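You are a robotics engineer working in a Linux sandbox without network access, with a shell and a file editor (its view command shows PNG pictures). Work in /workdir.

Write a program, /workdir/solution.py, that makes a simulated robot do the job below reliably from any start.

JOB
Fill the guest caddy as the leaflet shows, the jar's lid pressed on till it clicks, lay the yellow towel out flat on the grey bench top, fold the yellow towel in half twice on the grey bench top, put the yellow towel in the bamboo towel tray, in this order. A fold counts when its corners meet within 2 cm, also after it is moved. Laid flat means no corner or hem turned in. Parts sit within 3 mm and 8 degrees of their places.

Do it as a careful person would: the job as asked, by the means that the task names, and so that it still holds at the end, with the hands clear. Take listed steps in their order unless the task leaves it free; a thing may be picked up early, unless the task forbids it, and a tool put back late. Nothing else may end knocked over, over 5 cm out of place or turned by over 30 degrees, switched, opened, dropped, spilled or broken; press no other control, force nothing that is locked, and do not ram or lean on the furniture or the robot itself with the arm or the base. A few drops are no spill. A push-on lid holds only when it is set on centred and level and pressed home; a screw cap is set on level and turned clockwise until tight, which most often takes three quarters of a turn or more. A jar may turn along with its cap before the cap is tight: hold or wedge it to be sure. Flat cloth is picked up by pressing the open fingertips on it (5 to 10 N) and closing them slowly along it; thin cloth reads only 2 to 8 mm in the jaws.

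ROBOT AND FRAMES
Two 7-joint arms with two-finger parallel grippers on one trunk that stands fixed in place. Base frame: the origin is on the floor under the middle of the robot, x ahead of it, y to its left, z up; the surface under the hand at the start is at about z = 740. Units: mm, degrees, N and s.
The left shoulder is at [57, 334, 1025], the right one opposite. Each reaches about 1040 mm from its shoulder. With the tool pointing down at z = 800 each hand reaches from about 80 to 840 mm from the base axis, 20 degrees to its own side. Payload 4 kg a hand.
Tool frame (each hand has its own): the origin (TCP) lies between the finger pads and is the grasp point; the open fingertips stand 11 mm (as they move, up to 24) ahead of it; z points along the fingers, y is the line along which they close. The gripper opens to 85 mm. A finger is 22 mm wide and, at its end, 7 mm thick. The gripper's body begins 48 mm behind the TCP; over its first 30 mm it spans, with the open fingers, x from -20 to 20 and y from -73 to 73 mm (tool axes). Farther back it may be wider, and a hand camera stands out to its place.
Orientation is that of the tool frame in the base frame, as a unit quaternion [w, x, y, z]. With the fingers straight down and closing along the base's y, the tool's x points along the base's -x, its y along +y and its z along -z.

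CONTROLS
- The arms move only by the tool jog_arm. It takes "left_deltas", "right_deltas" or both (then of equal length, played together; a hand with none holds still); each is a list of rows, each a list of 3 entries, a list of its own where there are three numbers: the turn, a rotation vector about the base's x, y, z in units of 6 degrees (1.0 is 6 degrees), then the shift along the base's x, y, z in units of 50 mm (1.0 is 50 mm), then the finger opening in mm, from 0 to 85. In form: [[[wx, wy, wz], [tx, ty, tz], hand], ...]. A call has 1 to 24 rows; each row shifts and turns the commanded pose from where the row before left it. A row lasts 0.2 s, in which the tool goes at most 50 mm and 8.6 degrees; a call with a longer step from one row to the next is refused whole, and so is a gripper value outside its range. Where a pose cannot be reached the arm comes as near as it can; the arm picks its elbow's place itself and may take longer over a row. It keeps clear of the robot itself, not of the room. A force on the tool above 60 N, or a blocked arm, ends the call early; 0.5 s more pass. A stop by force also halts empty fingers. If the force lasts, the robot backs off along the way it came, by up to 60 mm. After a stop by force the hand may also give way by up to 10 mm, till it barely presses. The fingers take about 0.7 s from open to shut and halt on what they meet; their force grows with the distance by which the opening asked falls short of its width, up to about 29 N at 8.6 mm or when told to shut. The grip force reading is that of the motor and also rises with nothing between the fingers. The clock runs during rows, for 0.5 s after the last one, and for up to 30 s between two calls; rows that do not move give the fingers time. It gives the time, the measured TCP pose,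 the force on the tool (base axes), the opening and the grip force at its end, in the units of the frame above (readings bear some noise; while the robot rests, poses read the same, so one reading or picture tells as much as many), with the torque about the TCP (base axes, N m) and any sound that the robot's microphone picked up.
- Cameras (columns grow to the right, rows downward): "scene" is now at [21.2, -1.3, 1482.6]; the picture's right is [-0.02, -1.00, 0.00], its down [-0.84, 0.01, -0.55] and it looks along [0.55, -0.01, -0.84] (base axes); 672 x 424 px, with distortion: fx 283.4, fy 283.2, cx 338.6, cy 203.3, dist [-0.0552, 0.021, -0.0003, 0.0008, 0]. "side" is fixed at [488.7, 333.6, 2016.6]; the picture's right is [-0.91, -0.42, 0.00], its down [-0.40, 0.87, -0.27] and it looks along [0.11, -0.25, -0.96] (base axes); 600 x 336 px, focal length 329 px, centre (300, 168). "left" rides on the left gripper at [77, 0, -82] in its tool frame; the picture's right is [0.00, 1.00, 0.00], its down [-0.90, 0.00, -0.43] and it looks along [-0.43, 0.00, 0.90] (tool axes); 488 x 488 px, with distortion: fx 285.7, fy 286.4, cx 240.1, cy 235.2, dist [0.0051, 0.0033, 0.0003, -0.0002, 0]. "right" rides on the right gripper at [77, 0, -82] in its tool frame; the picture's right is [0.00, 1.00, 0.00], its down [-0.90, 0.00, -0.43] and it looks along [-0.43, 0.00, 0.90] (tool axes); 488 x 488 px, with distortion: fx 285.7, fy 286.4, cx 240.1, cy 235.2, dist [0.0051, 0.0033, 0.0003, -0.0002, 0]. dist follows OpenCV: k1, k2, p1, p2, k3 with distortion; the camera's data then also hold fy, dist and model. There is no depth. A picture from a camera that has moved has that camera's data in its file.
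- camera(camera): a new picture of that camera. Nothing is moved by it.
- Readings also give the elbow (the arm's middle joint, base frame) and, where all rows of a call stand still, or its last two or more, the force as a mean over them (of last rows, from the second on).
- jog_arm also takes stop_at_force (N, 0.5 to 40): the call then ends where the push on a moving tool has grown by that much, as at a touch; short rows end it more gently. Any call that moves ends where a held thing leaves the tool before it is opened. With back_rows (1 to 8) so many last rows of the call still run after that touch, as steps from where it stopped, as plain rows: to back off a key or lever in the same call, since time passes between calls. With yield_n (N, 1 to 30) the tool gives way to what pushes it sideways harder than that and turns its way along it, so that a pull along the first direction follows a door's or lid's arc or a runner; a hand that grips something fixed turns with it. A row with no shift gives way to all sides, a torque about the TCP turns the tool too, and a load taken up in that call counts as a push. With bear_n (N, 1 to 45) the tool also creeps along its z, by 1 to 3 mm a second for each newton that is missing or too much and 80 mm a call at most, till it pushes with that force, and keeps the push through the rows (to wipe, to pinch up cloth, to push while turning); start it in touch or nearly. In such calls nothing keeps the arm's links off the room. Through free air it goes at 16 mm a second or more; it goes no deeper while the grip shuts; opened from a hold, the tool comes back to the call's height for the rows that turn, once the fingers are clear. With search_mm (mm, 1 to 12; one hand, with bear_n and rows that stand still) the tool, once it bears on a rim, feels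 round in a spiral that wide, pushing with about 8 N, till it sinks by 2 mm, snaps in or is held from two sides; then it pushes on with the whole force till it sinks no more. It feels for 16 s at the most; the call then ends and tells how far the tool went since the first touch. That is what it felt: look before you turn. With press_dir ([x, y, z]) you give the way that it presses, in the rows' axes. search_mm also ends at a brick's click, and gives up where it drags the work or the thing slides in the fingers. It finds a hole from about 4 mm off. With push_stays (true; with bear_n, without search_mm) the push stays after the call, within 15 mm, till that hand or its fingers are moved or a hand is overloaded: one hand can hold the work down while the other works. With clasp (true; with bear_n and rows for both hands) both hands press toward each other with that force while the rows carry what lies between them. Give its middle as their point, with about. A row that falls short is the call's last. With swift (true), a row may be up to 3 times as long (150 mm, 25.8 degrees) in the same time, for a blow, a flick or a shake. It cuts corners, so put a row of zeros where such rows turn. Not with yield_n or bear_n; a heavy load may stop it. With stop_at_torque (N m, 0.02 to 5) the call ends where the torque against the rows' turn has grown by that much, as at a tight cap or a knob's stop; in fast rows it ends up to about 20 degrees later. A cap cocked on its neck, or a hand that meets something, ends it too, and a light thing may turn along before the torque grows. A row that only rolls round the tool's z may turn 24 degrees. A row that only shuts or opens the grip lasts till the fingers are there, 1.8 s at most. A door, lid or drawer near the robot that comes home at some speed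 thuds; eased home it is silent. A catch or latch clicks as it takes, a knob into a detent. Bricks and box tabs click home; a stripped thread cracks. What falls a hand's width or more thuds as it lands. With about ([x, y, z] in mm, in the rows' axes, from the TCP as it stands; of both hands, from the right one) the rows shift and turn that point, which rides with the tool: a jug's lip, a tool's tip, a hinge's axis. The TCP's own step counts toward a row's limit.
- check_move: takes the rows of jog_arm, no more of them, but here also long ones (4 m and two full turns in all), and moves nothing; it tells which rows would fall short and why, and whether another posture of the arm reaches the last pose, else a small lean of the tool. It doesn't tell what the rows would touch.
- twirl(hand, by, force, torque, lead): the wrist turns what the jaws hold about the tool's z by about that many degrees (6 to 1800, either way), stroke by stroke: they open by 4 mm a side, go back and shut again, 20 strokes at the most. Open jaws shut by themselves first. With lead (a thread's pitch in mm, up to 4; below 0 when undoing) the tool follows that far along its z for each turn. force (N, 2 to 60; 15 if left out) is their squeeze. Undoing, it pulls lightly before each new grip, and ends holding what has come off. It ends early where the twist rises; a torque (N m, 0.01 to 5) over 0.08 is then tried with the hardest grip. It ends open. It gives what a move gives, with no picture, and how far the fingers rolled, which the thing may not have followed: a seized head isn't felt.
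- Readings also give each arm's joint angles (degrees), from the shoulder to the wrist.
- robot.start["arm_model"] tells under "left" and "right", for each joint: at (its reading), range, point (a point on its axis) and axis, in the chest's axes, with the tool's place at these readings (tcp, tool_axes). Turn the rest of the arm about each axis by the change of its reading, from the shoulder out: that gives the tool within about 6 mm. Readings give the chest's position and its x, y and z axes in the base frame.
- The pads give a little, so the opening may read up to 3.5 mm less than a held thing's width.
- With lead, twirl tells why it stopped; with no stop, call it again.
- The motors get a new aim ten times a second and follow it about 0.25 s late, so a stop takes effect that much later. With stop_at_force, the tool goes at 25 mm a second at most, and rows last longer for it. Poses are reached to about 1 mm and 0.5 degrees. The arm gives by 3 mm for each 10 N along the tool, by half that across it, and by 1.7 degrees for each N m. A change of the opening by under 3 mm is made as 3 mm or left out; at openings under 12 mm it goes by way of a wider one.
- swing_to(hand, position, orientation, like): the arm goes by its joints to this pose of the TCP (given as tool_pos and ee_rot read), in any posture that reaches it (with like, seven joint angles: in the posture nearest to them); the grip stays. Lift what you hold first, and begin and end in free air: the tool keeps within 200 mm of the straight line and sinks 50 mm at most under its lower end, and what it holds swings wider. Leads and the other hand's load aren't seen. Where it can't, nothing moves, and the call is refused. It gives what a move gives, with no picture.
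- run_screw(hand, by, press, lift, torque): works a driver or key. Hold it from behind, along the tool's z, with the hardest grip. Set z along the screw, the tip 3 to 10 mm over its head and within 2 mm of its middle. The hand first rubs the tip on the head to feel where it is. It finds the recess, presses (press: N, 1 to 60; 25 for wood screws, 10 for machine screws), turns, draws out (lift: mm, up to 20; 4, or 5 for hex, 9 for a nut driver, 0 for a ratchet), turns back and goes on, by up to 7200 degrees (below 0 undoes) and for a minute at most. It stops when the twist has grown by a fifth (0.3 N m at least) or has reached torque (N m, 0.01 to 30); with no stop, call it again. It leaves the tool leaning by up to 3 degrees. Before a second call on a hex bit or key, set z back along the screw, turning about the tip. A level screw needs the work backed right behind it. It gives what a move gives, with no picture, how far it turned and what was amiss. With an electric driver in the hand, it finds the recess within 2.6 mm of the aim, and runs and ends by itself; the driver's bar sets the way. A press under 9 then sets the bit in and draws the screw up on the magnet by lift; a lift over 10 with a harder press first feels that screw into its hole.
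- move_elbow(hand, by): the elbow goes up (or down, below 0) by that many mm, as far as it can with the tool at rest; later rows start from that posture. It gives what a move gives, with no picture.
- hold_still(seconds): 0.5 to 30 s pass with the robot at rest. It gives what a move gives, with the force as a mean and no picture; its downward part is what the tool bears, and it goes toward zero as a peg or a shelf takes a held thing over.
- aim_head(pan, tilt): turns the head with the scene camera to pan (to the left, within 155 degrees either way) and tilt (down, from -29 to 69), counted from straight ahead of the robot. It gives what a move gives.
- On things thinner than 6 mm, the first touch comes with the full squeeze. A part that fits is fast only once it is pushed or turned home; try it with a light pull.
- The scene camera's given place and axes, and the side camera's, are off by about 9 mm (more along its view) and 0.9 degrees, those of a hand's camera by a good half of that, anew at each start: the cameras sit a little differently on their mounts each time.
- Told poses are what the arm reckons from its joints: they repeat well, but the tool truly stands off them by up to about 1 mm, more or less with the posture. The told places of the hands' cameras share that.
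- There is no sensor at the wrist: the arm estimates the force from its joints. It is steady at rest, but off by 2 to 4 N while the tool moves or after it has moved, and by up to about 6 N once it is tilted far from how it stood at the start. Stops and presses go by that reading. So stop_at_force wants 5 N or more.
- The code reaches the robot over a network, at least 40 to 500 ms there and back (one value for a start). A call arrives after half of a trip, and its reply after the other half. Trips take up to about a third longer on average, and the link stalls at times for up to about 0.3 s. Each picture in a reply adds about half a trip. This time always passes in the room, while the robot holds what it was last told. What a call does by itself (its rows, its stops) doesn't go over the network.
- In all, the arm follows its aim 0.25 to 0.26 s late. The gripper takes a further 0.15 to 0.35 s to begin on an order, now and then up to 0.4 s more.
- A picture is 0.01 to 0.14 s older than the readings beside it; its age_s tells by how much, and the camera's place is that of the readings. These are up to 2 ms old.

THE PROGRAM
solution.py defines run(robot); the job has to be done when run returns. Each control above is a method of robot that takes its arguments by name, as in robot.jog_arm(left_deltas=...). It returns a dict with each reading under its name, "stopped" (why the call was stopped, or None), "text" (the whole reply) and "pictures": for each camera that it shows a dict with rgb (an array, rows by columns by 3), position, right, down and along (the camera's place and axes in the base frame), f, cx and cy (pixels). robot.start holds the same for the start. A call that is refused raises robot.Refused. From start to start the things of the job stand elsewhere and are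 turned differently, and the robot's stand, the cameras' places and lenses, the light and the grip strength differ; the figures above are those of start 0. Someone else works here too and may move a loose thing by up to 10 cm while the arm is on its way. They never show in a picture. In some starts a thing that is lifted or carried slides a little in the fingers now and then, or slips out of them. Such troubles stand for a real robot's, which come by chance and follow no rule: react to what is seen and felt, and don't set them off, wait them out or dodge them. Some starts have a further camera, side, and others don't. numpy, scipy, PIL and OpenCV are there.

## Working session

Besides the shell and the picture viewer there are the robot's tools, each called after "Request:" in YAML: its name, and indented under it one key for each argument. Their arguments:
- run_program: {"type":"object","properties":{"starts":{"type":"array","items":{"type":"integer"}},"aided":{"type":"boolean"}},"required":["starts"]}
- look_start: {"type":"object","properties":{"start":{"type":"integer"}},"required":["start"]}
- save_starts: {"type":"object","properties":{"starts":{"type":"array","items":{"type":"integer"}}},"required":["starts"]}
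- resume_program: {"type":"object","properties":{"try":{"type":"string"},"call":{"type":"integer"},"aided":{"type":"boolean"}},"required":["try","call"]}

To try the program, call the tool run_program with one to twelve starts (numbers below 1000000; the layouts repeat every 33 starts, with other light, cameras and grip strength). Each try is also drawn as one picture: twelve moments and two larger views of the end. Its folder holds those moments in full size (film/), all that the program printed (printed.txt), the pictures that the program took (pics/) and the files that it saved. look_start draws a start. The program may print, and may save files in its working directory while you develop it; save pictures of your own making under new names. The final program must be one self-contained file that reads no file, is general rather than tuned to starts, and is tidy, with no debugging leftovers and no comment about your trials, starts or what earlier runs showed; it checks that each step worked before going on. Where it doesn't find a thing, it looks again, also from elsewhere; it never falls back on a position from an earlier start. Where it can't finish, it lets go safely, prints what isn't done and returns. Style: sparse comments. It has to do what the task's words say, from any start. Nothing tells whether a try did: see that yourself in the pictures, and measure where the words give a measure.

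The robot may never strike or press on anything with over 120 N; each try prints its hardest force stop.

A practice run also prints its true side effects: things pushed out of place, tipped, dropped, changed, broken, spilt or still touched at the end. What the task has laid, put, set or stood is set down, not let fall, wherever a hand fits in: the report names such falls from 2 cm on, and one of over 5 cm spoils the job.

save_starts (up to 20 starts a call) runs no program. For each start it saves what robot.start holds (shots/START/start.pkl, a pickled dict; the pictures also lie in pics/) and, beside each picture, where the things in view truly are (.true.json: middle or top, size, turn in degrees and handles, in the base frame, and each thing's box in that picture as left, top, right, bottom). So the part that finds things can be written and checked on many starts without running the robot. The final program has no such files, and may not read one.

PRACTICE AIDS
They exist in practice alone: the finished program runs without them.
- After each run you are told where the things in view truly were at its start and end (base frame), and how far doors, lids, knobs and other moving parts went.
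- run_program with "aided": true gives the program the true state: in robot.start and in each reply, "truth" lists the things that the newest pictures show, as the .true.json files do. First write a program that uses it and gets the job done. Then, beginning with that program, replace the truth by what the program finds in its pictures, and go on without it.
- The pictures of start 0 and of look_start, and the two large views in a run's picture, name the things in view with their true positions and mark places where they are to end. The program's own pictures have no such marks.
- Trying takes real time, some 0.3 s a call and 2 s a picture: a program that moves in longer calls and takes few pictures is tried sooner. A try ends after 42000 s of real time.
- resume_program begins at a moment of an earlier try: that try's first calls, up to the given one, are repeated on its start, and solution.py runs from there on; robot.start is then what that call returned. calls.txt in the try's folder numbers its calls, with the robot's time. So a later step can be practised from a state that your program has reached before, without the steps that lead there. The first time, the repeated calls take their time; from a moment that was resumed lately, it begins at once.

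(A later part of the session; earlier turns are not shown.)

```bash
cd /workdir/dev; cat p35_caddy.py x8.py dev_common.py build.sh mockall.sh g.sh; cat off.py
```

```text
# ---------------------------------------------------------------- filling the caddy

TRAY_FLOOR, TRAY_RIM, CLEAR_HEIGHT = 6.0, 13.0, 100.0
PITCHES = {0: 0, 12: 0.5, -12: 0.8, 22: 1.5, -22: 2, 32: 3, -32: 3.5, 45: 5, -45: 5.5}

# Where each part belongs in the caddy's frame, and how deep it goes in there.
SEATS = {**{part: (standing(x, 70, 8), 18) for part, x in zip(BOTTLES, (-60, -20, 20, 60))},
         JAR: (standing(-40, 8, 8), 18), TUMBLER: (standing(40, 8, 8), 18), LID: (standing(-40, 8, 47.2), 6.8),
         DISH: (standing(0, -60, 8), 6), SOAP: (standing(0, -60, 12), 13)}

# The middle of the pads' contact, the line they close along, and how far they may reach below that middle.
Grip = namedtuple("Grip", "point closing width opening room cost")
GRIPS = {**dict.fromkeys(BOTTLES, [Grip((0, 0, 48), 0, 28, 40, 11, 0), Grip((0, 0, 73), 0, 19, 31, 6, 2)]),
         JAR: [Grip((0, 0, 35), 0, 48, 60, 12, 0)], TUMBLER: [Grip((0, 0, 62), 0, 50, 62, 15, 0)],
         LID: [Grip((0, 0, 12.5), 0, 48, 60, 4, 0)],
         DISH: [Grip((0, 28, 12.8), 90, 4, 14, 4.2, 0), Grip((44, 0, 12.8), 0, 4, 14, 4.2, 1.5)],
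         SOAP: [Grip((0, 0, 17), 90, 40, 50, 5, 0), Grip((0, 0, 17), 0, 70, 82, 5, 2)]}
Transfer = namedtuple("Transfer", "grip tool spin_from spin_to then")


@functools.cache
def gripper_balls(opening):
    """Points (x, y, z, radius) that cover the gripper and its camera."""
    palm, _, *fingers = gripper_blocks(opening, 14)
    points = np.vstack([a + t * (b - a) for part in (palm, *fingers)
                        for a, b in itertools.combinations(part, 2) for t in (0, 0.25, 0.5, 0.75, 1)])
    points = np.unique(points.round(1), axis=0)
    return np.vstack([np.c_[points, np.zeros(len(points))], TOOL_BALLS[TOOL_BALLS[:, 2] < -90]])


def spun(pose, degrees):
    return pose @ standing(0, 0, 0, degrees)


class CaddyWork:
    def __init__(self, rig):
        self.rig, self.hand = rig, rig.left
        self.caddy, self.loose, self.placed = None, {}, {}

    @property
    def bench(self):
        return self.rig.bench

    def things(self):
        return {**self.loose, **{part: self.caddy @ pose for part, pose in self.placed.items()}}

    def seat(self, part):
        seat = SEATS[part][0]
        under = {LID: JAR, SOAP: DISH}.get(part)
        if under in self.placed:
            seat = Pose(vec(self.placed[under].p[:2], seat.p[2]), seat.R)
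        return self.caddy @ seat

    # ---- looking

    def masked(self, view, shape, held=()):
        """The view without the things that may stand in front of a shape."""
        view, eye, things = copy.copy(view), view.camera().p, self.things()
        view.free = view.free.copy()
        for other, pose in [*things.items(), *held]:
            if shape is CADDY or (other is not shape and shape in things and (other, shape) not in ((JAR, LID), (DISH, SOAP))
                                  and norm((pose.p - eye)[:2]) < norm((things[shape].p - eye)[:2])):
                view.hide(pose.apply(other.points), 5)
        return view

    def survey(self, first_views):
        """Finds the caddy, sets the hand camera's seat by it, and finds the walls and the parts."""
        hand = self.hand
        self.find_caddy()
        views = [hand.look_at(self.caddy.p, yaw, pitch, 270) for yaw, pitch in ((-25, 20), (25, -5), (70, 22), (115, 0))]
        first = search(CADDY, views[1:2], standing(0, 0, self.bench.z)).pose
        sighting = fit(CADDY, first, views, [8, 8, 0.5, 0, 0, 3], (9, 7, 5, 4, 3, 2, 1.5), mount_spread=[4, 4, 4, 0.6, 0.6, 0.6])
        report("calibration", CADDY, sighting, hand.mount)
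        if not sighting.good:
            raise Trouble("the caddy does not keep its place from picture to picture")
        self.caddy = sighting.pose
        views = [hand.look_at(self.bench.at(440, 430, 30), yaw, pitch, 300) for yaw, pitch in ((90, 8), (40, 18))]
        self.rig.bench = find_bench(first_views + views)
        report("bench", vars(self.bench))
        for part in PARTS:
            sighting = search(part, views, standing(0, 0, self.bench.z + TRAY_FLOOR))
            report("survey", part, sighting)
            if sighting.good:
                self.loose[part] = sighting.pose

    def find_caddy(self):
        for x, y, yaw in ((370, 160, 25), (330, 0, 0), (330, 300, 70)):
            view = self.hand.look_at(self.bench.at(x, y), yaw, 0, 430)
            sighting = search(CADDY, [view], standing(0, 0, self.bench.z))
            report("find", CADDY, sighting)
            if sighting.good:
                self.caddy = sighting.pose
                return
        raise Trouble("the caddy was not found")

    def find_part(self, part):
        """Looks for a part that is not where it was last seen."""
        last = self.loose.pop(part, None)
        targets = [self.bench.at(*place) for place in ((430, 420), (370, 180), (180, 330), (200, 0))]
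        for target in ([vec(last.p[:2], self.bench.z)] if last else []) + targets:
            views = [self.hand.look_at(target, yaw, 8, 330) for yaw in (80, 20)]
            sightings = [search(part, views, standing(0, 0, self.bench.z + z)) for z in (0, TRAY_FLOOR)]
            sighting = max(sightings, key=lambda s: s.merit)
            report("find", part, sighting)
            if sighting.good:
                self.loose[part] = sighting.pose
                return
        raise Trouble(f"the {part.name} was not found")

    def check_caddy(self, view, held=()):
        """Takes up the caddy's place from a picture; false if it is not to be seen there."""
        view = self.masked(view, CADDY, held)
        sighting = fit(CADDY, self.caddy, [view], [1, 1, 0, 0, 0, 0.7])
        report("caddy", CADDY, sighting, sighting.pose.p - self.caddy.p)
        if sighting.support < 0.55:
            sighting = search(CADDY, [view], standing(0, 0, self.caddy.p[2]))
            report("caddy again", CADDY, sighting)
        if sighting.support < 0.55 or sighting.seen < 0.12:
            return False
        self.caddy = sighting.pose
        return True

    # ---- planning

    def clearance(self, tool, opening, part, floor):
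        balls = gripper_balls(opening)
        points, radii = tool.apply(balls[:, :3]), balls[:, 3]
        gaps = [self.bench.room(points) - 5, points[:, 2] - floor, CADDY.distance(self.caddy, points)]
        gaps += [other.distance(pose, points) for other, pose in self.things().items()
                 if other is not part and norm((pose.p - tool.p)[:2]) < 180]
        gaps = np.min(gaps, axis=0) - radii
        return gaps.min(), gaps[points[:, 2] > points[:, 2].min() + 14].min()

    def lifted(self, tool, pose):
        return tool.shifted(Z * (self.bench.z + CLEAR_HEIGHT - pose.p[2]))

    def plan(self, part):
        """The grip and the turns about the part's axis that best suit both ends of its way."""
        hand, source, seat = self.hand, self.loose[part], self.seat(part)
        spins = range(0, 360, part.period or 15)

        def options(pose, tool, grip, floor):
            for spin in spins:
                down = spun(pose, spin) @ tool
                wrists = [at.apply([0, 0, -hand.chain.lengths[2]]) for at in (down, self.lifted(down, pose))]
                span = max(norm(wrist - hand.chain.shoulder) for wrist in wrists)
                room = self.bench.room(wrists[0]) - 46
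                if span < 722 and room > 15 and down.R[2, 2] < -0.6:
                    tips, rest = self.clearance(down, grip.opening, part, floor)
                    if tips > (-3 if part is SOAP else 0.5) and rest > 2:
                        yield max(0, span - 685) / 10 + max(0, 12 - rest) / 2.5 + max(0, 60 - room) / 15, spin, down

        ranked = []
        for grip, side, pitch in itertools.product(GRIPS[part], (90, -90) if part is DISH else (90,), PITCHES):
            R = facing(grip.closing + side, pitch)
            beyond = (grip.room - 11 * abs(R[2, 0])) / -R[2, 2]
            tool = Pose(grip.point + (beyond - tip_ahead(grip.width)) * R[:, 2], R)
            ends = list(options(seat, tool, grip, self.bench.z))
            for a, b in itertools.product(options(source, tool, grip, source.p[2] + 1) if ends else (), ends):
                turning = norm(rotvec(b[2].R @ a[2].R.T))
                aside = norm(self.caddy.inverse().apply(b[2].apply([60, 0, 0]))[:2])
                cost = grip.cost + PITCHES[pitch] * max(1, 8 / grip.room) + a[0] + b[0] + turning / 120 + aside / 100
                if turning < 165:
                    ranked.append((cost + norm(rotvec(a[2].R @ hand.pose.R.T)) / 200, grip, tool, a, b))
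        best, chosen = np.inf, None
        for tried, (cost, grip, tool, a, b) in enumerate(sorted(ranked, key=lambda entry: entry[0])[:150]):
            if cost >= best or (chosen and tried > 25):
                break
            then = [a[2], self.lifted(a[2], source), self.lifted(b[2], seat), b[2]]
            strain = hand.route(then[1], then)[0]
            if strain < 10 and cost + strain < best:
                best, chosen = cost + strain, Transfer(grip, tool, a[1], b[1], then)
                note = (round(cost, 1), round(strain, 1), grip.point, 'pitch', round(np.degrees(np.arccos(-tool.R[2, 2]))), 'yaw', round(wrap(a[2].yaw + 180)), round(wrap(b[2].yaw + 180)), tried)
        if chosen is None:
            raise Trouble(f"there is no way to take the {part.name}")
        report("plan", part.name, note)
        return chosen

    # ---- handling

    def take(self, part):
        """Picks a part up; gives the transfer that was chosen."""
        hand = self.hand
        for _ in range(4):
            if part not in self.loose:
                self.find_part(part)
            transfer, before = self.plan(part), self.loose[part]
            hand.travel(transfer.then[1], transfer.then, grip=85)
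            view = self.masked(hand.look(), part)
            sighting = search(part, [view], standing(0, 0, before.p[2]), before.p, 8)
            report("hover", part, sighting, sighting.pose.p - before.p)
            if not sighting.good:
                self.find_part(part)
                continue
            yaw = before.yaw + wrap(sighting.pose.yaw - before.yaw, part.period or 1e-6)
            self.loose[part] = pose = standing(*sighting.pose.p, yaw)
            if pose.steps_to(before, 6, 5) < 1:
                break
        else:
            raise Trouble(f"the {part.name} does not keep its place")
        down = spun(pose, transfer.spin_from) @ transfer.tool
        hand.move(down.shifted(Z * max(25, part.size[2] - transfer.grip.point[2] + 22)), grip=transfer.grip.opening)
        hand.move(down, step=5, stop_at_force=10)
        if self.rig.stopped:
            self.rise()
            del self.loose[part]
            raise Trouble(f"something is in the way at the {part.name}")
        hand.home_in(down, 0.6, 2)
        hand.set_grip(0)
        report("grip", part.name, hand.opening, (hand.pose.p - down.p))
        if not max(1.5, transfer.grip.width - 5) < hand.opening < transfer.grip.width + 3:
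            hand.set_grip(transfer.grip.opening)
            self.rise()
            del self.loose[part]
            raise Trouble(f"the {part.name} was missed")
        # The pads centre the part between them and leave it where it was along them.
        held = hand.pose.inverse() @ spun(pose, transfer.spin_from)
        ideal = transfer.tool.inverse()
        return transfer, Pose(vec(held.p[0], ideal.p[1], held.p[2]), ideal.R)

    def rise(self):
        pose = self.hand.pose
        self.hand.move(pose.at_height(max(pose.p[2], self.bench.z + CLEAR_HEIGHT + 35)), may_stop=True)

    def gauge(self, part, held, view):
        """How a part really sits in the fingers."""
        tool = self.hand.pose
        sighting = fit(part, tool @ held, [view], [0.6, 0.6, 0.5, 0.15, 0.4, 0.4], axes=tool.R)
        seen = tool.inverse() @ sighting.pose
        report("gauge", part, sighting, seen.p - held.p, rotvec(seen.R @ held.R.T))
        wide = fit(part, tool @ held, [view], [5, 0.7, 5, 0.2, 5, 0.7], (12, 9, 6, 4, 3, 2, 1.5), tool.R)
        slid = tool.inverse() @ wide.pose
        report("gauge wide", part, wide, slid.p - held.p, rotvec(slid.R @ held.R.T))
        return slid if wide.support > sighting.support + 0.12 else seen

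    def put(self, part):
        hand, depth = self.hand, SEATS[part][1]
        transfer, held = self.take(part)
        last = self.loose.pop(part)
        try:
            hand.move(self.lifted(hand.pose, last), step=25)
            for _ in range(3):
                seat = spun(self.seat(part), transfer.spin_to)
                hand.move(self.lifted(seat @ held.inverse(), seat), step=30)
                view = hand.look()
                held = self.gauge(part, held, view)
                if not self.check_caddy(view, [(part, hand.pose @ held)]):
                    raise Trouble("the caddy is not where it was")
                if norm(self.seat(part).p - seat.p) < 6:
                    break
            home = spun(self.seat(part), transfer.spin_to) @ held.inverse()
            self.insert(part, home, depth)
        except Trouble:
            report("lost", part.name, hand.opening, self.rig.text[-300:])
            self.rig.picture("scene"); self.rig.picture("left")
            self.loose[part] = last
            raise
        hand.set_grip(transfer.grip.opening)
        hand.move(self.lifted(hand.pose, self.seat(part)))
        hand.set_grip(85)
        self.placed[part] = SEATS[part][0]
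        view = hand.look()
        self.check_caddy(view)
        sighting = fit(part, self.seat(part), [self.masked(view, part)], [2, 2, 0, 0, 0, 2], (4, 3, 2, 1.5))
        report("placed", part, sighting, self.caddy.inverse().apply(sighting.pose.p) - SEATS[part][0].p)
        report("placed z", part, fit(part, self.seat(part), [self.masked(view, part)], [2, 2, 3, 0, 0, 2], (4, 3, 2, 1.5)))
        if sighting.good:
            self.placed[part] = self.caddy.inverse() @ sighting.pose

    def insert(self, part, home, depth):
        hand = self.hand
        above = home.shifted(Z * (depth + 4))
        hand.move(above, step=20)
        hand.home_in(above, 0.35)
        hand.move(home.shifted(-2 * Z), step=2.5, stop_at_force=6)
        short = hand.pose.p[2] - home.p[2]
        report("insert", part.name, round(short, 1), hand.pose.p - home.p, hand.force, self.rig.stopped)
        if part is LID or short > 3.5:
            hand.stay(2, bear_n=25 if part is LID else 10, search_mm=4, press_dir=[0, 0, -1])
            report("search", part.name, hand.pose.p - home.p, hand.force, self.rig.text[-400:])
        if part is LID:
            hand.stay(6, bear_n=42, press_dir=[0, 0, -1])
            report("press", part.name, hand.pose.p - home.p, hand.force, self.rig.text[-400:])
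@guarded
def run(robot):
    rig=Rig(robot); L,R=rig.hands
    first=[View(p) for n,p in robot.start['pictures'].items() if n not in ('left','right')]
    b=rig.bench=find_bench(first)
    if b.room(L.pose.p)<120: L.shift(Y*(b.room(L.pose.p)-120))
    TowelWork(rig,0).park(R)
    w=CaddyWork(rig); w.survey(first)
    for part in PARTS:
        for attempt in range(2):
            try: w.put(part); break
            except Trouble as e:
                print('Trouble',e)
                if L.grip==0 and L.opening>2: return
                w.rise()
    rig.picture('scene')

np.set_printoptions(precision=1, suppress=True, linewidth=200, legacy='1.25')
import os, pickle, builtins, traceback
_LOG = open('log.txt', 'w', buffering=1) if 'runs' in os.getcwd() else None
def print(*a, **k): builtins.print(*a, **k, file=_LOG)
START = int(os.environ.get('N') or (os.getcwd().split('start')[-1].split('_')[0] if 'start' in os.getcwd() else 0))
def resumed(robot):
    if 'arm_model' not in robot.start:
        first = pickle.load(open(f'/workdir/shots/{START % 33}/start.pkl', 'rb'))
        robot.start = {**first, **robot.start, 'resumed': True}
    import glob, json
    for f in glob.glob(f'/workdir/shots/{START % 33}/pics/*.true.json'):
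        for t in json.load(open(f))['things']: TRUTH[t['name']] = t
def guarded(f):
    def run(robot):
        resumed(robot)
        try: f(robot)
        except Exception:
            print(traceback.format_exc()); builtins.print(traceback.format_exc()[-200:])
    return run
_call = Rig.call
TRUTH = {}
import time as _time
_T0 = _time.time(); print('wall clock', _T0)
def _predict(h, rows):
    p, q, big = h.pose, h.joints, 0
    for w, t, g in rows:
        p = Pose(p.p + 50 * np.array(t), turn(w, 6) @ p.R)
        n = h.chain.settle(q, p, 6)[0]; big = max(big, np.abs(n - q).max()); q = n
    return q, big
def _logged(self, control, **a):
    pred = {h: _predict(h, a[h.name + '_deltas']) for h in self.hands if h.name + '_deltas' in a}
    r = _call(self, control, **a)
    for h, (q, big) in pred.items():
        if not r['stopped'] and np.abs(q - h.joints).max() > 6: print('   ELBOW?', h.name, 'predicted', q.round(), 'step', round(big, 1))
    self.n = getattr(self, 'n', 0) + 1
    for t in r.get('truth', []): TRUTH[t['name']] = t
    if control == 'camera':
        t = TRUTH.get('yellow towel')
        print(f'#{self.n} camera', a['camera'], (str(t['own_corners']).replace('.0',''), t['lies_open'], t['top_z']) if t and SHOW_TOWEL else '')
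    else:
        hs = [h for h in self.hands if h.name + '_deltas' in a or a.get('hand') == h.name] or self.hands
        o = {k: v for k, v in a.items() if k not in ('left_deltas', 'right_deltas', 'position', 'orientation', 'like', 'hand')}
        extra = {k: v for k, v in r.items() if not k.startswith(('left_', 'right_', 'chest', 'head', 'truth', 'pictures', 'text', 'time_s', 'stopped')) and 'joints allow' not in k}
        print(f'#{self.n} {control[:5]} t={r["time_s"]} w={_time.time()-_T0:.0f}', o or '', *[f'{h.name[0]} {h.pose.p} j{np.round(h.joints).astype(int)} F{h.force} o{h.opening}' for h in hs], (r['stopped'] or '')[:110], extra or '')
    if r.get('time_s', 0) > CAP: raise RuntimeError('time cap')
    return r
CAP = 1e9
Rig.call = _logged
SHOW_TOWEL = False
def truth_bench(robot):
    for t in robot.start.get('truth', []): TRUTH[t['name']] = t
    b = TRUTH['grey bench top']['top']
    return Bench(b[0] - 390, b[1] + 570, 740.0)
def note(view, o):
    if o is None: return print('   no outline')
    print('   outline area %.0f' % o.area, 'blind %.2f' % o.blind.mean(), *['%s a%d s%d/%d' % (c.p.round(), c.angle, norm(c.sides[0]), norm(c.sides[1])) for c in o.corners])

NAMES={'green bottle':'green shampoo bottle','yellow bottle':'yellow conditioner bottle','blue bottle':'blue shower gel bottle','pink bottle':'pink body milk bottle','jar':'cotton pad jar','tumbler':'white tumbler','soap dish':'guest soap dish','soap':'lavender soap bar','lid':'wooden jar lid','caddy':'walnut guest caddy','towel tray':'bamboo towel tray'}
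def report(what, *a):
    a=list(a)
    if a and isinstance(a[0],Shape):
        sh,s=a[:2]; t=TRUTH.get(NAMES[sh.name],{}); c=s.pose.apply(sh.size*Z/2)
        a[:2]=[sh.name,c,'yaw %.1f'%s.pose.yaw if sh.period else '','q %.2f %.2f %.2f'%tuple(s[1:]),'err',c-vec(t.get('centre',t.get('top',[0,0,0]))),'tilt',t.get('tilt'),'|']
    print('  >',what,*a)
#!/bin/bash
# build.sh EXPERIMENT : parts + dev logging + experiment
cd /workdir; cat dev/p[1-8][0-9]_*.py dev/dev_common.py $(for f in "$@"; do echo dev/$f; done) > solution.py
#!/bin/bash
# mockall.sh FAKE [starts] : plans of all layouts with the kinematic mock
cd /workdir; cat solution.py dev/$1 > /tmp/s.py; shift
one(){ V=0 N=$1 python3 dev/mock.py $1 /tmp/s.py > /tmp/mock_$1.txt 2>&1; }; export -f one
echo ${@:-$(seq 0 32)} | tr ' ' '\n' | OMP_NUM_THREADS=1 xargs -P2 -I{} bash -c 'one {}'
#!/bin/bash
# g.sh RUNPREFIX REGEX [width]
cd /workdir/runs; for d in $1*; do grep -E "$2" $d/log.txt | sed -e 's/  */ /g' -e 's/\[ /[/g' -e "s/^/${d##*start}:/" | cut -c1-${3:-160}; done
# offline helpers: load the parts of the program and saved pictures
import sys,json,glob,os,pickle,re
for part in sorted(glob.glob('/workdir/dev/p[1-8][0-9]_*.py')): exec(compile(open(part).read(),part,'exec'))
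np.set_printoptions(precision=2, suppress=True, linewidth=200)
CAM_R=np.array([[0,1,0],[-np.cos(np.radians(25.5)),0,-np.sin(np.radians(25.5))],[-np.sin(np.radians(25.5)),0,np.cos(np.radians(25.5))]]).T
class FakeHand:
    def __init__(s,opening=85,mount=None,bench=None): s.bench=bench; s.rig=s; s.opening=opening; s.mount=np.zeros(6) if mount is None else mount
def load(f):
    d=json.load(open(f[:-4]+'.json')); d['rgb']=cv2.imread(f)[:,:,::-1].copy(); return d
def view(f,opening=85,hand=None):
    d=load(f)
    if not f.endswith(('left.png','right.png')): return View(d)
    h=hand or FakeHand(opening); h.opening=opening
    h.pose=Pose(vec(d['position']),orthonormal(np.array([d['right'],d['down'],d['along']]).T))@Pose(CAMERA_AT,CAM_R).inverse()
    return View(d,h)
def truth(i):
    T={}
    for f in glob.glob(f'/workdir/shots/{i%33}/pics/*.true.json'):
        for t in json.load(open(f))['things']: T[t['name']]=t
    return T
def bench_of(i):
    b=truth(i)['grey bench top']['top']; return Bench(b[0]-390,b[1]+570,740.0)
def save(f,im): cv2.imwrite(f,np.clip(im,0,255).astype(np.uint8)[...,::-1] if im.ndim==3 else np.clip(im,0,255).astype(np.uint8))
def sheet(ims,cols):
    H=max(i.shape[0] for i in ims); W=max(i.shape[1] for i in ims)
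    ims=[cv2.copyMakeBorder(np.ascontiguousarray(i),0,H-i.shape[0]+2,0,W-i.shape[1]+2,cv2.BORDER_CONSTANT) for i in ims]
    while len(ims)%cols: ims.append(ims[0]*0)
    return np.vstack([np.hstack(ims[r:r+cols]) for r in range(0,len(ims),cols)])
def draw_outline(v,o,b,z=743,box=None,s=1.2,extra=()):
    lo,hi=(o.rim.min(0)-40,o.rim.max(0)+40) if box is None else map(np.array,box)
    g=Grid(lo[0],hi[0],lo[1],hi[1],1/s); im=np.ascontiguousarray(np.clip(v.plan(g,z)[0],0,255).astype(np.uint8)[::-1,::-1])
    px=lambda p:(int(round((hi[1]-p[1])*s)),int(round((hi[0]-p[0])*s)))
    for p,bl in zip(o.rim[::3],o.blind[::3]): cv2.circle(im,px(p),0,(255,0,255) if bl else (0,0,0),-1)
    for c in o.corners:
        for sd in c.sides: cv2.line(im,px(c.p),px(c.p+sd),(0,0,255),1)
        cv2.line(im,px(c.p),px(c.p+28*c.inward),(255,0,0),1); cv2.putText(im,'%d'%c.angle,px(c.p-14*c.inward),0,.45,(255,0,0),1)
    for p in extra: cv2.circle(im,px(p),3,(0,160,0),-1)
    return im

NAMES={'green bottle':'green shampoo bottle','yellow bottle':'yellow conditioner bottle','blue bottle':'blue shower gel bottle','pink bottle':'pink body milk bottle','jar':'cotton pad jar','tumbler':'white tumbler','soap dish':'guest soap dish','soap':'lavender soap bar','lid':'wooden jar lid','caddy':'walnut guest caddy','towel tray':'bamboo towel tray'}
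def overlay(v,items,s=2,box=None):
    im=cv2.resize(np.clip(v.rgb,0,255).astype(np.uint8),None,fx=s,fy=s,interpolation=cv2.INTER_CUBIC); pts=[]
    for sh,p in items:
        q,n,vis=v.trace(p,sh.contour(p,v)); pts.append(q)
        for a,ok in zip((q+.5)*s-.5,vis): cv2.circle(im,tuple(np.round(a).astype(int)),1 if s>2 else 0,(255,0,0) if ok else (0,0,255),-1)
    if box:
        c=np.clip((np.vstack(pts).mean(0)*s).astype(int),box//2,488*s-box//2); im=im[c[1]-box//2:c[1]+box//2,c[0]-box//2:c[0]+box//2]
    return im[::-1,::-1]
```

```bash
cd /workdir; ls runs | tr '\n' ' ' | cut -c1-1500; echo; for d in runs/017*; do tail -n 3 $d/log.txt | grep -o "t=[0-9.]* w=[0-9]*" | tail -1; done | tr '\n' ';'; echo; dev/g.sh 017 "> (gauge|insert|search|placed|grip|hover) soap dish" 190 | grep -E "^(3[0-9]|4[0-9]|[0-9]):" | head -50
```

```text
003_start0 004_start0 005_start0 006_start0 007_start0 007_start1 007_start2 008_start0 008_start1 008_start10 008_start11 008_start2 008_start3 008_start4 008_start5 008_start6 008_start7 008_start8 008_start9 009_start11 010_start11 011_start11 012_start11 013_start11 014_start11 015_start11 016_start11 017_start33 017_start34 017_start35 017_start36 017_start37 017_start38 017_start39 017_start40 017_start41 017_start42 017_start49 017_start63 018_start11 019_start11 020_start11 021_start11 022_start11 023_start11 024_start11 025_start11 026_start11 027_start11 028_start11 029_start11 030_start11 031_start11 032_start12 032_start13 032_start14 032_start16 032_start17 032_start2 032_start20 032_start24 032_start25 032_start30 032_start31 032_start32 033_start11 034_start11 035_start11 036_start11 037_start11 038_start11 039_start11 040_start11 041_start11 042_start11 043_start11 044_start11 045_start11 046_start11 047_start67 047_start69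 047_start71 047_start78 047_start80 047_start82 047_start83 047_start87 047_start90 047_start94 047_start96 047_start98 


33: > hover soap dish [532.7 464.5 754.3] yaw 92.8 q 0.92 0.95 1.00 err [0.7 0.5 0.3] tilt 0 | [-0.3 -1.4 -0. ]
33: > grip soap dish 4.0 [-0.1 -0.1 -0.1]
33: > hover soap dish [0. 0. 754.3] yaw 0.0 q 0.00 0.00 0.00 err [-488. -288. -1.7] tilt 9 | [-532.7 -464.5 0. ]
33: > hover soap dish [494.6 290. 748.3] yaw 24.9 q 0.81 0.89 1.00 err [6.6 2. -7.7] tilt 9 | [5.5 2. 0. ]
34: > hover soap dish [523.2 469.9 754.3] yaw 93.2 q 0.86 0.79 1.00 err [-0.8 -0.1 0.3] tilt 0 | [-0.1 0.1 0. ]
34: > grip soap dish 4.1 [-0.2 0.6 0.1]
34: > gauge soap dish [645.5 80.2 849.2] yaw -172.4 q 0.66 0.37 0.51 err [-0.5 0.2 1.2] tilt 1 | [-1.1 0.5 -0.7] [0. -0.7 0.3]
34: > insert soap dish 6.0 [0.9 0. 6. ] [1. -0.5 0.4] stopped in row 5 (left hand): the force on the tool changed by as much as was asked; the commanded pose now lies on the row's line, as f
34: > search soap dish [-2.8 0.7 0.5] [1.3 -0.5 0.7] 2, 68.2, 104.2]
34: > placed soap dish [643.2 81.1 756.5] yaw 6.2 q 0.89 0.74 0.77 err [0.2 -0.9 0.5] tilt 0 | [-0.7 0.6 0. ]
35: > hover soap dish [528.2 473.2 754.3] yaw 86.5 q 0.88 0.94 1.00 err [0.2 0.2 0.3] tilt 0 | [-0.4 0.4 0. ]
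35: > grip soap dish 4.1 [0.7 0.3 0.4]
35: > gauge soap dish [605.5 77.7 846.9] yaw 179.7 q 0.63 0.65 0.50 err [0.5 0.7 -0.1] tilt 1 | [-1. 0.4 0. ] [0. -0.3 -0.1]
35: > insert soap dish 5.5 [1.1 -0.7 5.5] [0.8 1.2 2.5] stopped in row 5 (left hand): the force on the tool changed by as much as was asked; the commanded pose now lies on the row's line, as
35: > search soap dish [-4.2 -4.3 -1.4] [3.3 -3. 6.9] 0.11, 0.21, 0.22]
35: > placed soap dish [600.8 77. 755.9] yaw -5.3 q 0.60 0.74 1.00 err [0.8 2. -0.1] tilt 0 | [-1.3 -0.5 0. ]
37: > hover soap dish [527.3 479. 754.3] yaw 87.9 q 0.90 0.95 1.00 err [-0.7 -0. 0.3] tilt 0 | [-0.3 -1.1 0. ]
37: > grip soap dish 4.0 [-0. -0.3 -0.4]
37: > gauge soap dish [591.7 216. 846.6] yaw -23.1 q 0.89 0.87 0.51 err [-0.3 1. -0.4] tilt 0 | [0.5 0.1 0.4] [-0. -0.4 0.2]
37: > insert soap dish 0.1 [0.4 0.1 0.1] [2. -2.3 2.7] stopped in row 5 (left hand): the force on the tool changed by as much as was asked; the commanded pose now lies on the row's line, as 
37: > placed soap dish [591.5 218.3 755.8] yaw 157.6 q 0.89 0.89 1.00 err [-0.5 1.3 -0.2] tilt 0 | [1.3 0.5 0. ]
38: > hover soap dish [521.3 457.2 754.3] yaw 90.2 q 0.93 0.96 1.00 err [-0.7 -0.8 0.3] tilt 0 | [-0.1 0.1 0. ]
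38: > grip soap dish 4.0 [-0.4 -0.3 0. ]
38: > gauge soap dish [475.5 167.8 847.7] yaw 67.6 q 0.84 0.94 0.52 err [-0.5 -0.2 -1.3] tilt 0 | [-0.1 0.5 0.9] [-0. -0.6 -0.2]
38: > insert soap dish 0.2 [0.2 -0.1 0.2] [-2. -1. 3.2] None
38: > placed soap dish [475.5 167.2 755.4] yaw -113.1 q 0.96 0.89 1.00 err [-0.5 -0.8 -0.6] tilt 0 | [0. 0.3 0. ]
39: > hover soap dish [528.2 450.3 754.3] yaw 94.7 q 0.95 0.93 1.00 err [-0.8 0.3 0.3] tilt 0 | [0.3 -0.5 0. ]
39: > grip soap dish 4.0 [0.8 -0.1 0.2]
39: > gauge soap dish [602.2 220.2 846.8] yaw -16.6 q 0.85 0.80 0.51 err [1.2 0.2 -0.2] tilt 1 | [0. -0. 0.5] [-0. -0.1 0.1]
39: > insert soap dish 5.8 [-0.1 0.8 5.8] [0.3 0.8 -1. ] stopped in row 5 (left hand): the force on the tool changed by as much as was asked; the commanded pose now lies on the row's line, a
39: > search soap dish [4.6 3.4 -1. ] [0.3 -0.2 -1.5] : [62.9, -341.0, 1445.1]
39: > placed soap dish [602.6 220.2 755.7] yaw 162.6 q 0.86 0.58 1.00 err [-2.4 -2.8 -0.3] tilt 0 | [-0.8 -1.6 0. ]
40: > hover soap dish [538.5 484.7 754.3] yaw 89.2 q 0.90 0.81 1.00 err [-0.5 0.7 0.3] tilt 0 | [-2. -1.3 0. ]
40: > grip soap dish 4.0 [0.8 0.7 -0.8]
40: > gauge soap dish [602.7 170.9 847.2] yaw 9.1 q 0.85 0.71 0.50 err [1.7 0.9 -1.8] tilt 1 | [-0.5 0.2 0.9] [-0.1 -0.4 0.5]
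40: > gauge soap dish [526. 173.5 848.2] yaw 10.1 q 0.81 0.71 0.50 err [2. 1.5 -0.8] tilt 0 | [-0.4 -0.1 0.7] [-0.1 -0.2 0.1]
40: > gauge soap dish [747.2 57.7 848.4] yaw 45.9 q 0.78 0.34 0.51 err [1.2 0.7 -1.6] tilt 1 | [0.6 -0.9 -0. ] [-0. 0.1 -0. ]
41: > hover soap dish [533.9 460.3 754.3] yaw 89.1 q 0.87 0.97 1.00 err [0.9 -1.7 0.3] tilt 0 | [-0.5 -0.1 0. ]
41: > grip soap dish 4.0 [0.9 0.6 0. ]
41: > gauge soap dish [623.2 103.3 848. ] yaw -158.2 q 0.61 0.70 0.53 err [1.2 0.3 -1. ] tilt 0 | [-0.9 -0. 0.1] [-0. -1.1 0. ]
41: > insert soap dish 6.6 [-0.4 -0.1 6.6] [-0.1 -1.3 2.3] stopped in row 4 (left hand): the force on the tool changed by as much as was asked; the commanded pose now lies on the row's line,
41: > search soap dish [0.8 5.1 -0.4] [-0.7 -1. 2. ] .0, 68.3, 107.0]
41: > placed soap dish [622.6 104.7 754.7] yaw 23.6 q 0.80 0.24 1.00 err [1.6 -4.3 -1.3] tilt 0 | [-1.2 -0. 0. ]
42: > hover soap dish [524.8 482.9 754.3] yaw 87.1 q 0.92 0.89 1.00 err [0.8 0.9 0.3] tilt 0 | [0. -0.7 0. ]
42: > grip soap dish 4.0 [-0.1 0. -0.4]
42: > gauge soap dish [556.5 212.4 849.7] yaw 177.2 q 0.78 0.51 0.61 err [-0.5 -0.6 0.7] tilt 0 | [0.3 0.5 -0.9] [0.1 -0.5 0. ]
42: > insert soap dish 8.6 [-0.3 -0.9 8.6] [-1.7 -0.8 2.5] stopped in row 4 (left hand): the force on the tool changed by as much as was asked; the commanded pose now lies on the row's line,
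42: > search soap dish [-0.3 -6.6 1.6] [-1.1 -0.2 0.4] [59.2, -336.0, 1445.8]
42: > placed soap dish [557.4 212. 754.4] yaw 177.4 q 0.88 0.46 0.84 err [-0.6 4. -1.6] tilt 0 | [0.5 0.5 0. ]
49: > hover soap dish [572.6 358.5 754.3] yaw 89.9 q 0.92 0.85 1.00 err [0.6 0.5 0.3] tilt 0 | [0.4 0.4 0. ]
```

```bash
cd /workdir; for s in 41 42; do grep -E "> (calib|caddy|insert|search|placed [^z]|gauge [^w]|press|plan)" runs/017_start$s/log.txt | sed -e 's/  */ /g' -e 's/\[ /[/g' -e 's/stopped in row.*//' -e 's/ bottle//' -e 's/tilt 0 //' -e 's/^ > //' -e 's/\[[0-9][0-9][0-9]\.[0-9]* [-0-9.]* [78][0-9][0-9]\.[0-9]*\] //' | cut -c1-105 | tail -n 44; echo; done; ls runs/017_start41; tail -n 5 runs/017_start41/calls.txt | cut -c1-200
```

```text
plan blue (1.4, 0.0, (0, 0, 48), 'pitch', 12, 'yaw', 15, 22, 0)
gauge blue q 0.61 0.49 0.72 err [0.4 -0.2 -0.1] | [-0.7 -0.8 0.6] [0. -0.4 -0. ]
caddy caddy yaw 22.1 q 0.83 0.88 0.70 err [0.9 -0.6 -1.6] | [-0.1 -0.1 0. ]
insert blue 0.3 [-0.6 -0.4 0.3] [1.2 -0.9 3.2] None
caddy caddy yaw 22.1 q 0.82 0.85 0.69 err [0.8 -0.7 -1.6] | [-0.1 -0.1 0. ]
placed blue q 1.00 0.45 0.79 err [0.9 -0.7 -1.7] | [-1.1 0.1 0. ]
plan pink (1.3, 0.0, (0, 0, 48), 'pitch', 12, 'yaw', 30, 22, 1)
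gauge pink [630.6 246.3 879. ] q 0.72 0.43 0.71 err [0.6 -0.7 -1. ] tilt 1 | [-1.2 -1.1 1.3] [0.2 -0.3 -0
caddy caddy yaw 22.1 q 0.82 0.92 0.53 err [0.7 -0.6 -1.6] | [-0. 0.1 0. ]
insert pink 0.7 [0.3 -0.4 0.7] [-1.2 -0.6 6.1] None
caddy caddy yaw 22.1 q 0.78 0.90 0.50 err [0.9 -0.5 -1.6] | [0.1 0. 0. ]
placed pink q 1.00 0.51 0.82 err [0.9 -0.7 -1.7] | [-0.1 0.5 0. ]
plan jar (1.5, 0.0, (0, 0, 35), 'pitch', 0, 'yaw', 135, 142, 0)
gauge jar q 0.87 0.42 0.59 err [0.5 -0.8 -1.8] tilt 1 | [-1.1 0.3 1.7] [0. -0.1 -0. ]
caddy caddy yaw 22.2 q 0.87 0.74 0.60 err [0.9 -0.4 -1.6] | [0.1 0.1 0. ]
insert jar 0.1 [0.5 1.2 0.1] [-1.4 -2.1 3.6] None
caddy caddy yaw 22.2 q 0.87 0.75 0.58 err [1.2 -0.3 -1.6] | [0.2 0.1 0. ]
placed jar q 0.93 0.61 1.00 err [0.7 -0.9 -1.4] | [1. 0.8 0. ]
plan tumbler (0.8, 0.0, (0, 0, 62), 'pitch', 0, 'yaw', 90, 82, 0)
gauge tumbler q 0.65 0.77 0.62 err [0.1 -1.7 0.2] tilt 1 | [-0.6 -0.6 -0.4] [0. -1.1 0. ]
caddy caddy yaw 22.0 q 0.84 0.74 0.52 err [1.1 -0.4 -1.6] | [-0.1 -0.1 0. ]
insert tumbler -0.4 [-0. -0.5 -0.4] [-0.2 -1.2 2.6] None
caddy caddy yaw 22.1 q 0.86 0.74 0.49 err [1.1 -0.3 -1.6] | [0. 0.1 0. ]
placed tumbler q 0.96 0.65 1.00 err [1.2 -0.5 -1.3] | [-0.2 -0.6 0. ]
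plan lid (0.8, 0.0, (0, 0, 12.5), 'pitch', 0, 'yaw', 135, 142, 0)
gauge lid q 0.86 0.82 0.63 err [1.4 -0.4 -0.6] | [-0.1 -0.2 1.1] [0. 0.4 -0. ]
caddy caddy yaw 22.2 q 0.83 0.65 0.44 err [1.1 -0.4 -1.6] | [0. -0.1 0. ]
insert lid 1.6 [0.5 -0.2 1.6] [-0.3 -0.7 6.8] None
search lid [0.9 -0.6 1.5] [3.9 0.5 8.3] ue: [0.28, -0.21, -0.11]
press lid [2. -0.9 -3.2] [-5.5 4.5 40.4] orce: [-0.53, -1.35, -1.66]
plan lid (10.7, 2.5, (0, 0, 12.5), 'pitch', 32, 'yaw', 105, 112, 0)
plan soap dish (2.4, 0.4, (0, 28, 12.8), 'pitch', 0, 'yaw', 89, -158, 0)
gauge soap dish [623.2 103.3 848. ] yaw -158.2 q 0.61 0.70 0.53 err [1.2 0.3 -1. ] | [-0.9 -0. 0.1] [-0. 
caddy caddy yaw 21.8 q 0.64 0.76 0.25 err [-2.9 -1.1 -1.6] | [-1. 1.3 0. ]
insert soap dish 6.6 [-0.4 -0.1 6.6] [-0.1 -1.3 2.3] 
search soap dish [0.8 5.1 -0.4] [-0.7 -1. 2. ] .0, 68.3, 107.0]
caddy caddy yaw 22.9 q 0.79 0.78 0.34 err [2.3 -3.5 -1.6] | [1.2 0.6 0. ]
placed soap dish yaw 23.6 q 0.80 0.24 1.00 err [1.6 -4.3 -1.3] | [-1.2 -0. 0. ]
plan soap (3.7, 0.0, (0, 0, 17), 'pitch', 12, 'yaw', 89, 23, 2)
gauge soap yaw -157.0 q 0.93 0.72 0.61 err [0.2 -0.4 -0.2] tilt 1 | [-0.2 -0.8 0.1] [-0. 0.4 -0. ]
caddy caddy yaw 23.1 q 0.83 0.95 0.19 err [1.9 -2.8 -1.6] | [-0.5 0.8 0. ]
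insert soap 3.0 [-0. -0.2 3. ] [0.5 -1.4 0.7] 
caddy caddy yaw 22.8 q 0.85 0.85 0.30 err [1.6 -2.9 -1.6] | [-0.2 -0.1 0. ]
placed soap yaw 23.1 q 0.35 0.97 1.00 err [0.5 -0.9 -2.6] | [0.7 0. 0. ]

placed yellow [569.7 81.3 786. ] q 0.93 0.55 1.00 err [-0.3 0.3 -2. ] | [-0.1 -0.2 0. ]
plan blue (1.6, 0.0, (0, 0, 48), 'pitch', 0, 'yaw', 15, 12, 7)
gauge blue q 0.79 0.40 0.62 err [-0.9 -0.1 -0.7] tilt 1 | [-0.4 -0. 0.3] [0. -0.4 -0. ]
caddy caddy yaw 176.9 q 0.90 0.85 0.73 err [-0.3 -0.5 -1.9] | [-0.6 -0.5 0. ]
insert blue 1.6 [-0.6 -0.3 1.6] [-0.5 0.5 3.9] None
caddy caddy yaw 177.0 q 0.92 0.84 0.79 err [0.2 0.4 -1.9] | [0.5 0.9 0. ]
placed blue [528.6 82.8 786. ] q 0.94 0.47 1.00 err [-0.4 0.8 -2. ] | [0.9 0.8 0. ]
plan pink (2.1, 0.0, (0, 0, 48), 'pitch', 12, 'yaw', 15, 12, 2)
gauge pink q 0.77 0.35 0.72 err [-1.3 0.1 -0.7] | [-0.2 0.6 0.1] [0.1 -0. -0.1]
caddy caddy yaw 176.9 q 0.93 0.88 0.68 err [0.3 -0.3 -1.9] | [0. -0.8 0. ]
insert pink 1.9 [0.8 0.1 1.9] [-1.1 0.1 1.4] 
caddy caddy yaw 177.1 q 0.90 0.86 0.77 err [0.2 0.3 -1.9] | [0.9 0.6 0. ]
placed pink [491. 85.4 786. ] q 0.92 0.54 1.00 err [-0. 0.4 -2. ] | [-0.3 0.1 0. ]
plan jar (1.6, 0.0, (0, 0, 35), 'pitch', 12, 'yaw', 60, 72, 0)
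gauge jar q 0.70 0.46 0.63 err [0.2 -0.3 0.8] tilt 1 | [1.4 0.4 -1. ] [-0. 0.9 0. ]
caddy caddy yaw 177.0 q 0.95 0.77 0.57 err [-0.8 -0.8 -1.9] | [-1. -1.1 0. ]
insert jar 1.1 [0. -0.1 1.1] [-2.4 -0.1 1.1] 
caddy caddy yaw 177.0 q 0.92 0.84 0.57 err [-0.5 0.3 -1.9] | [0.3 1.1 0. ]
placed jar q 0.94 0.65 0.99 err [-0.8 0.2 -1.7] | [-0.2 -0. 0. ]
plan tumbler (0.9, 0.0, (0, 0, 62), 'pitch', 0, 'yaw', 120, 117, 0)
gauge tumbler q 0.72 0.60 0.61 err [-0.4 0.4 0.7] | [1.1 0.2 -0.4] [-0.1 0.9 0. ]
caddy caddy yaw 177.0 q 0.94 0.75 0.45 err [-0.7 0.1 -1.9] | [-0.2 -0.2 0. ]
insert tumbler 2.8 [-0.3 0.3 2.8] [0.3 -1.5 2.5] 
caddy caddy yaw 177.0 q 0.97 0.74 0.48 err [-0.3 0.1 -1.9] | [0.3 0. 0. ]
placed tumbler q 0.89 0.70 1.00 err [-0.4 -0.2 -1.6] | [0.8 -0.6 0. ]
plan lid (0.9, 0.0, (0, 0, 12.5), 'pitch', 0, 'yaw', 45, 42, 0)
gauge lid q 1.00 0.82 0.63 err [-1. -0.4 -0.8] | [-0.4 0.8 0.8] [0. 0.4 0. ]
caddy caddy yaw 177.1 q 0.95 0.70 0.32 err [-0.7 -0.2 -1.9] | [-0.4 -0.3 0. ]
insert lid 2.3 [-0.1 -0.1 2.3] [-2. -1.4 1.6] 
search lid [-2.8 -0.1 1.9] [1.3 -4.9 6.7] 85.1
press lid [-1.3 -1. -2.4] [-6.9 -1.1 40.5] ght_ft_torque: [0.07, 0.29, 0.04]
plan soap dish (3.5, 0.0, (44, 0, 12.8), 'pitch', 0, 'yaw', 177, 87, 0)
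gauge soap dish yaw 177.2 q 0.78 0.51 0.61 err [-0.5 -0.6 0.7] | [0.3 0.5 -0.9] [0.1 -0.5 0. ]
caddy caddy yaw 176.4 q 0.72 0.74 0.31 err [-0.2 1.6 -1.9] | [0.5 0.7 0. ]
insert soap dish 8.6 [-0.3 -0.9 8.6] [-1.7 -0.8 2.5] 
search soap dish [-0.3 -6.6 1.6] [-1.1 -0.2 0.4] [59.2, -336.0, 1445.8]
caddy caddy yaw 177.2 q 0.86 0.77 0.25 err [0. 4.6 -1.9] | [1.2 0. 0. ]
placed soap dish yaw 177.4 q 0.88 0.46 0.84 err [-0.6 4. -1.6] | [0.5 0.5 0. ]
plan soap (3.3, 0.0, (0, 0, 17), 'pitch', 12, 'yaw', 86, 177, 0)
gauge soap [557.4 212.2 851. ] yaw -2.5 q 0.90 0.90 0.62 err [0.4 0.2 -0. ] | [1. -0.1 0.5] [0. -0.1 -0.1
caddy caddy yaw 176.8 q 0.67 0.74 0.17 err [0.5 4.7 -1.9] | [0.5 0.1 0. ]
insert soap 2.6 [-0.4 -0. 2.6] [0.2 -1. -0.7] 
caddy caddy yaw 176.9 q 0.67 0.61 0.27 err [0.3 4.1 -1.9] | [-0.2 -0.6 0. ]
placed soap yaw 176.6 q 0.75 0.89 0.72 err [-0.9 -0.5 -2.9] | [2.4 0.7 0. ]

calls.txt
film
film.png
log.txt
pics
printed.txt
solution.py
201 374.4 s jog_arm
202 375.7 s jog_arm
203 377.2 s jog_arm
204 377.4 s camera
205 377.7 s camera
```

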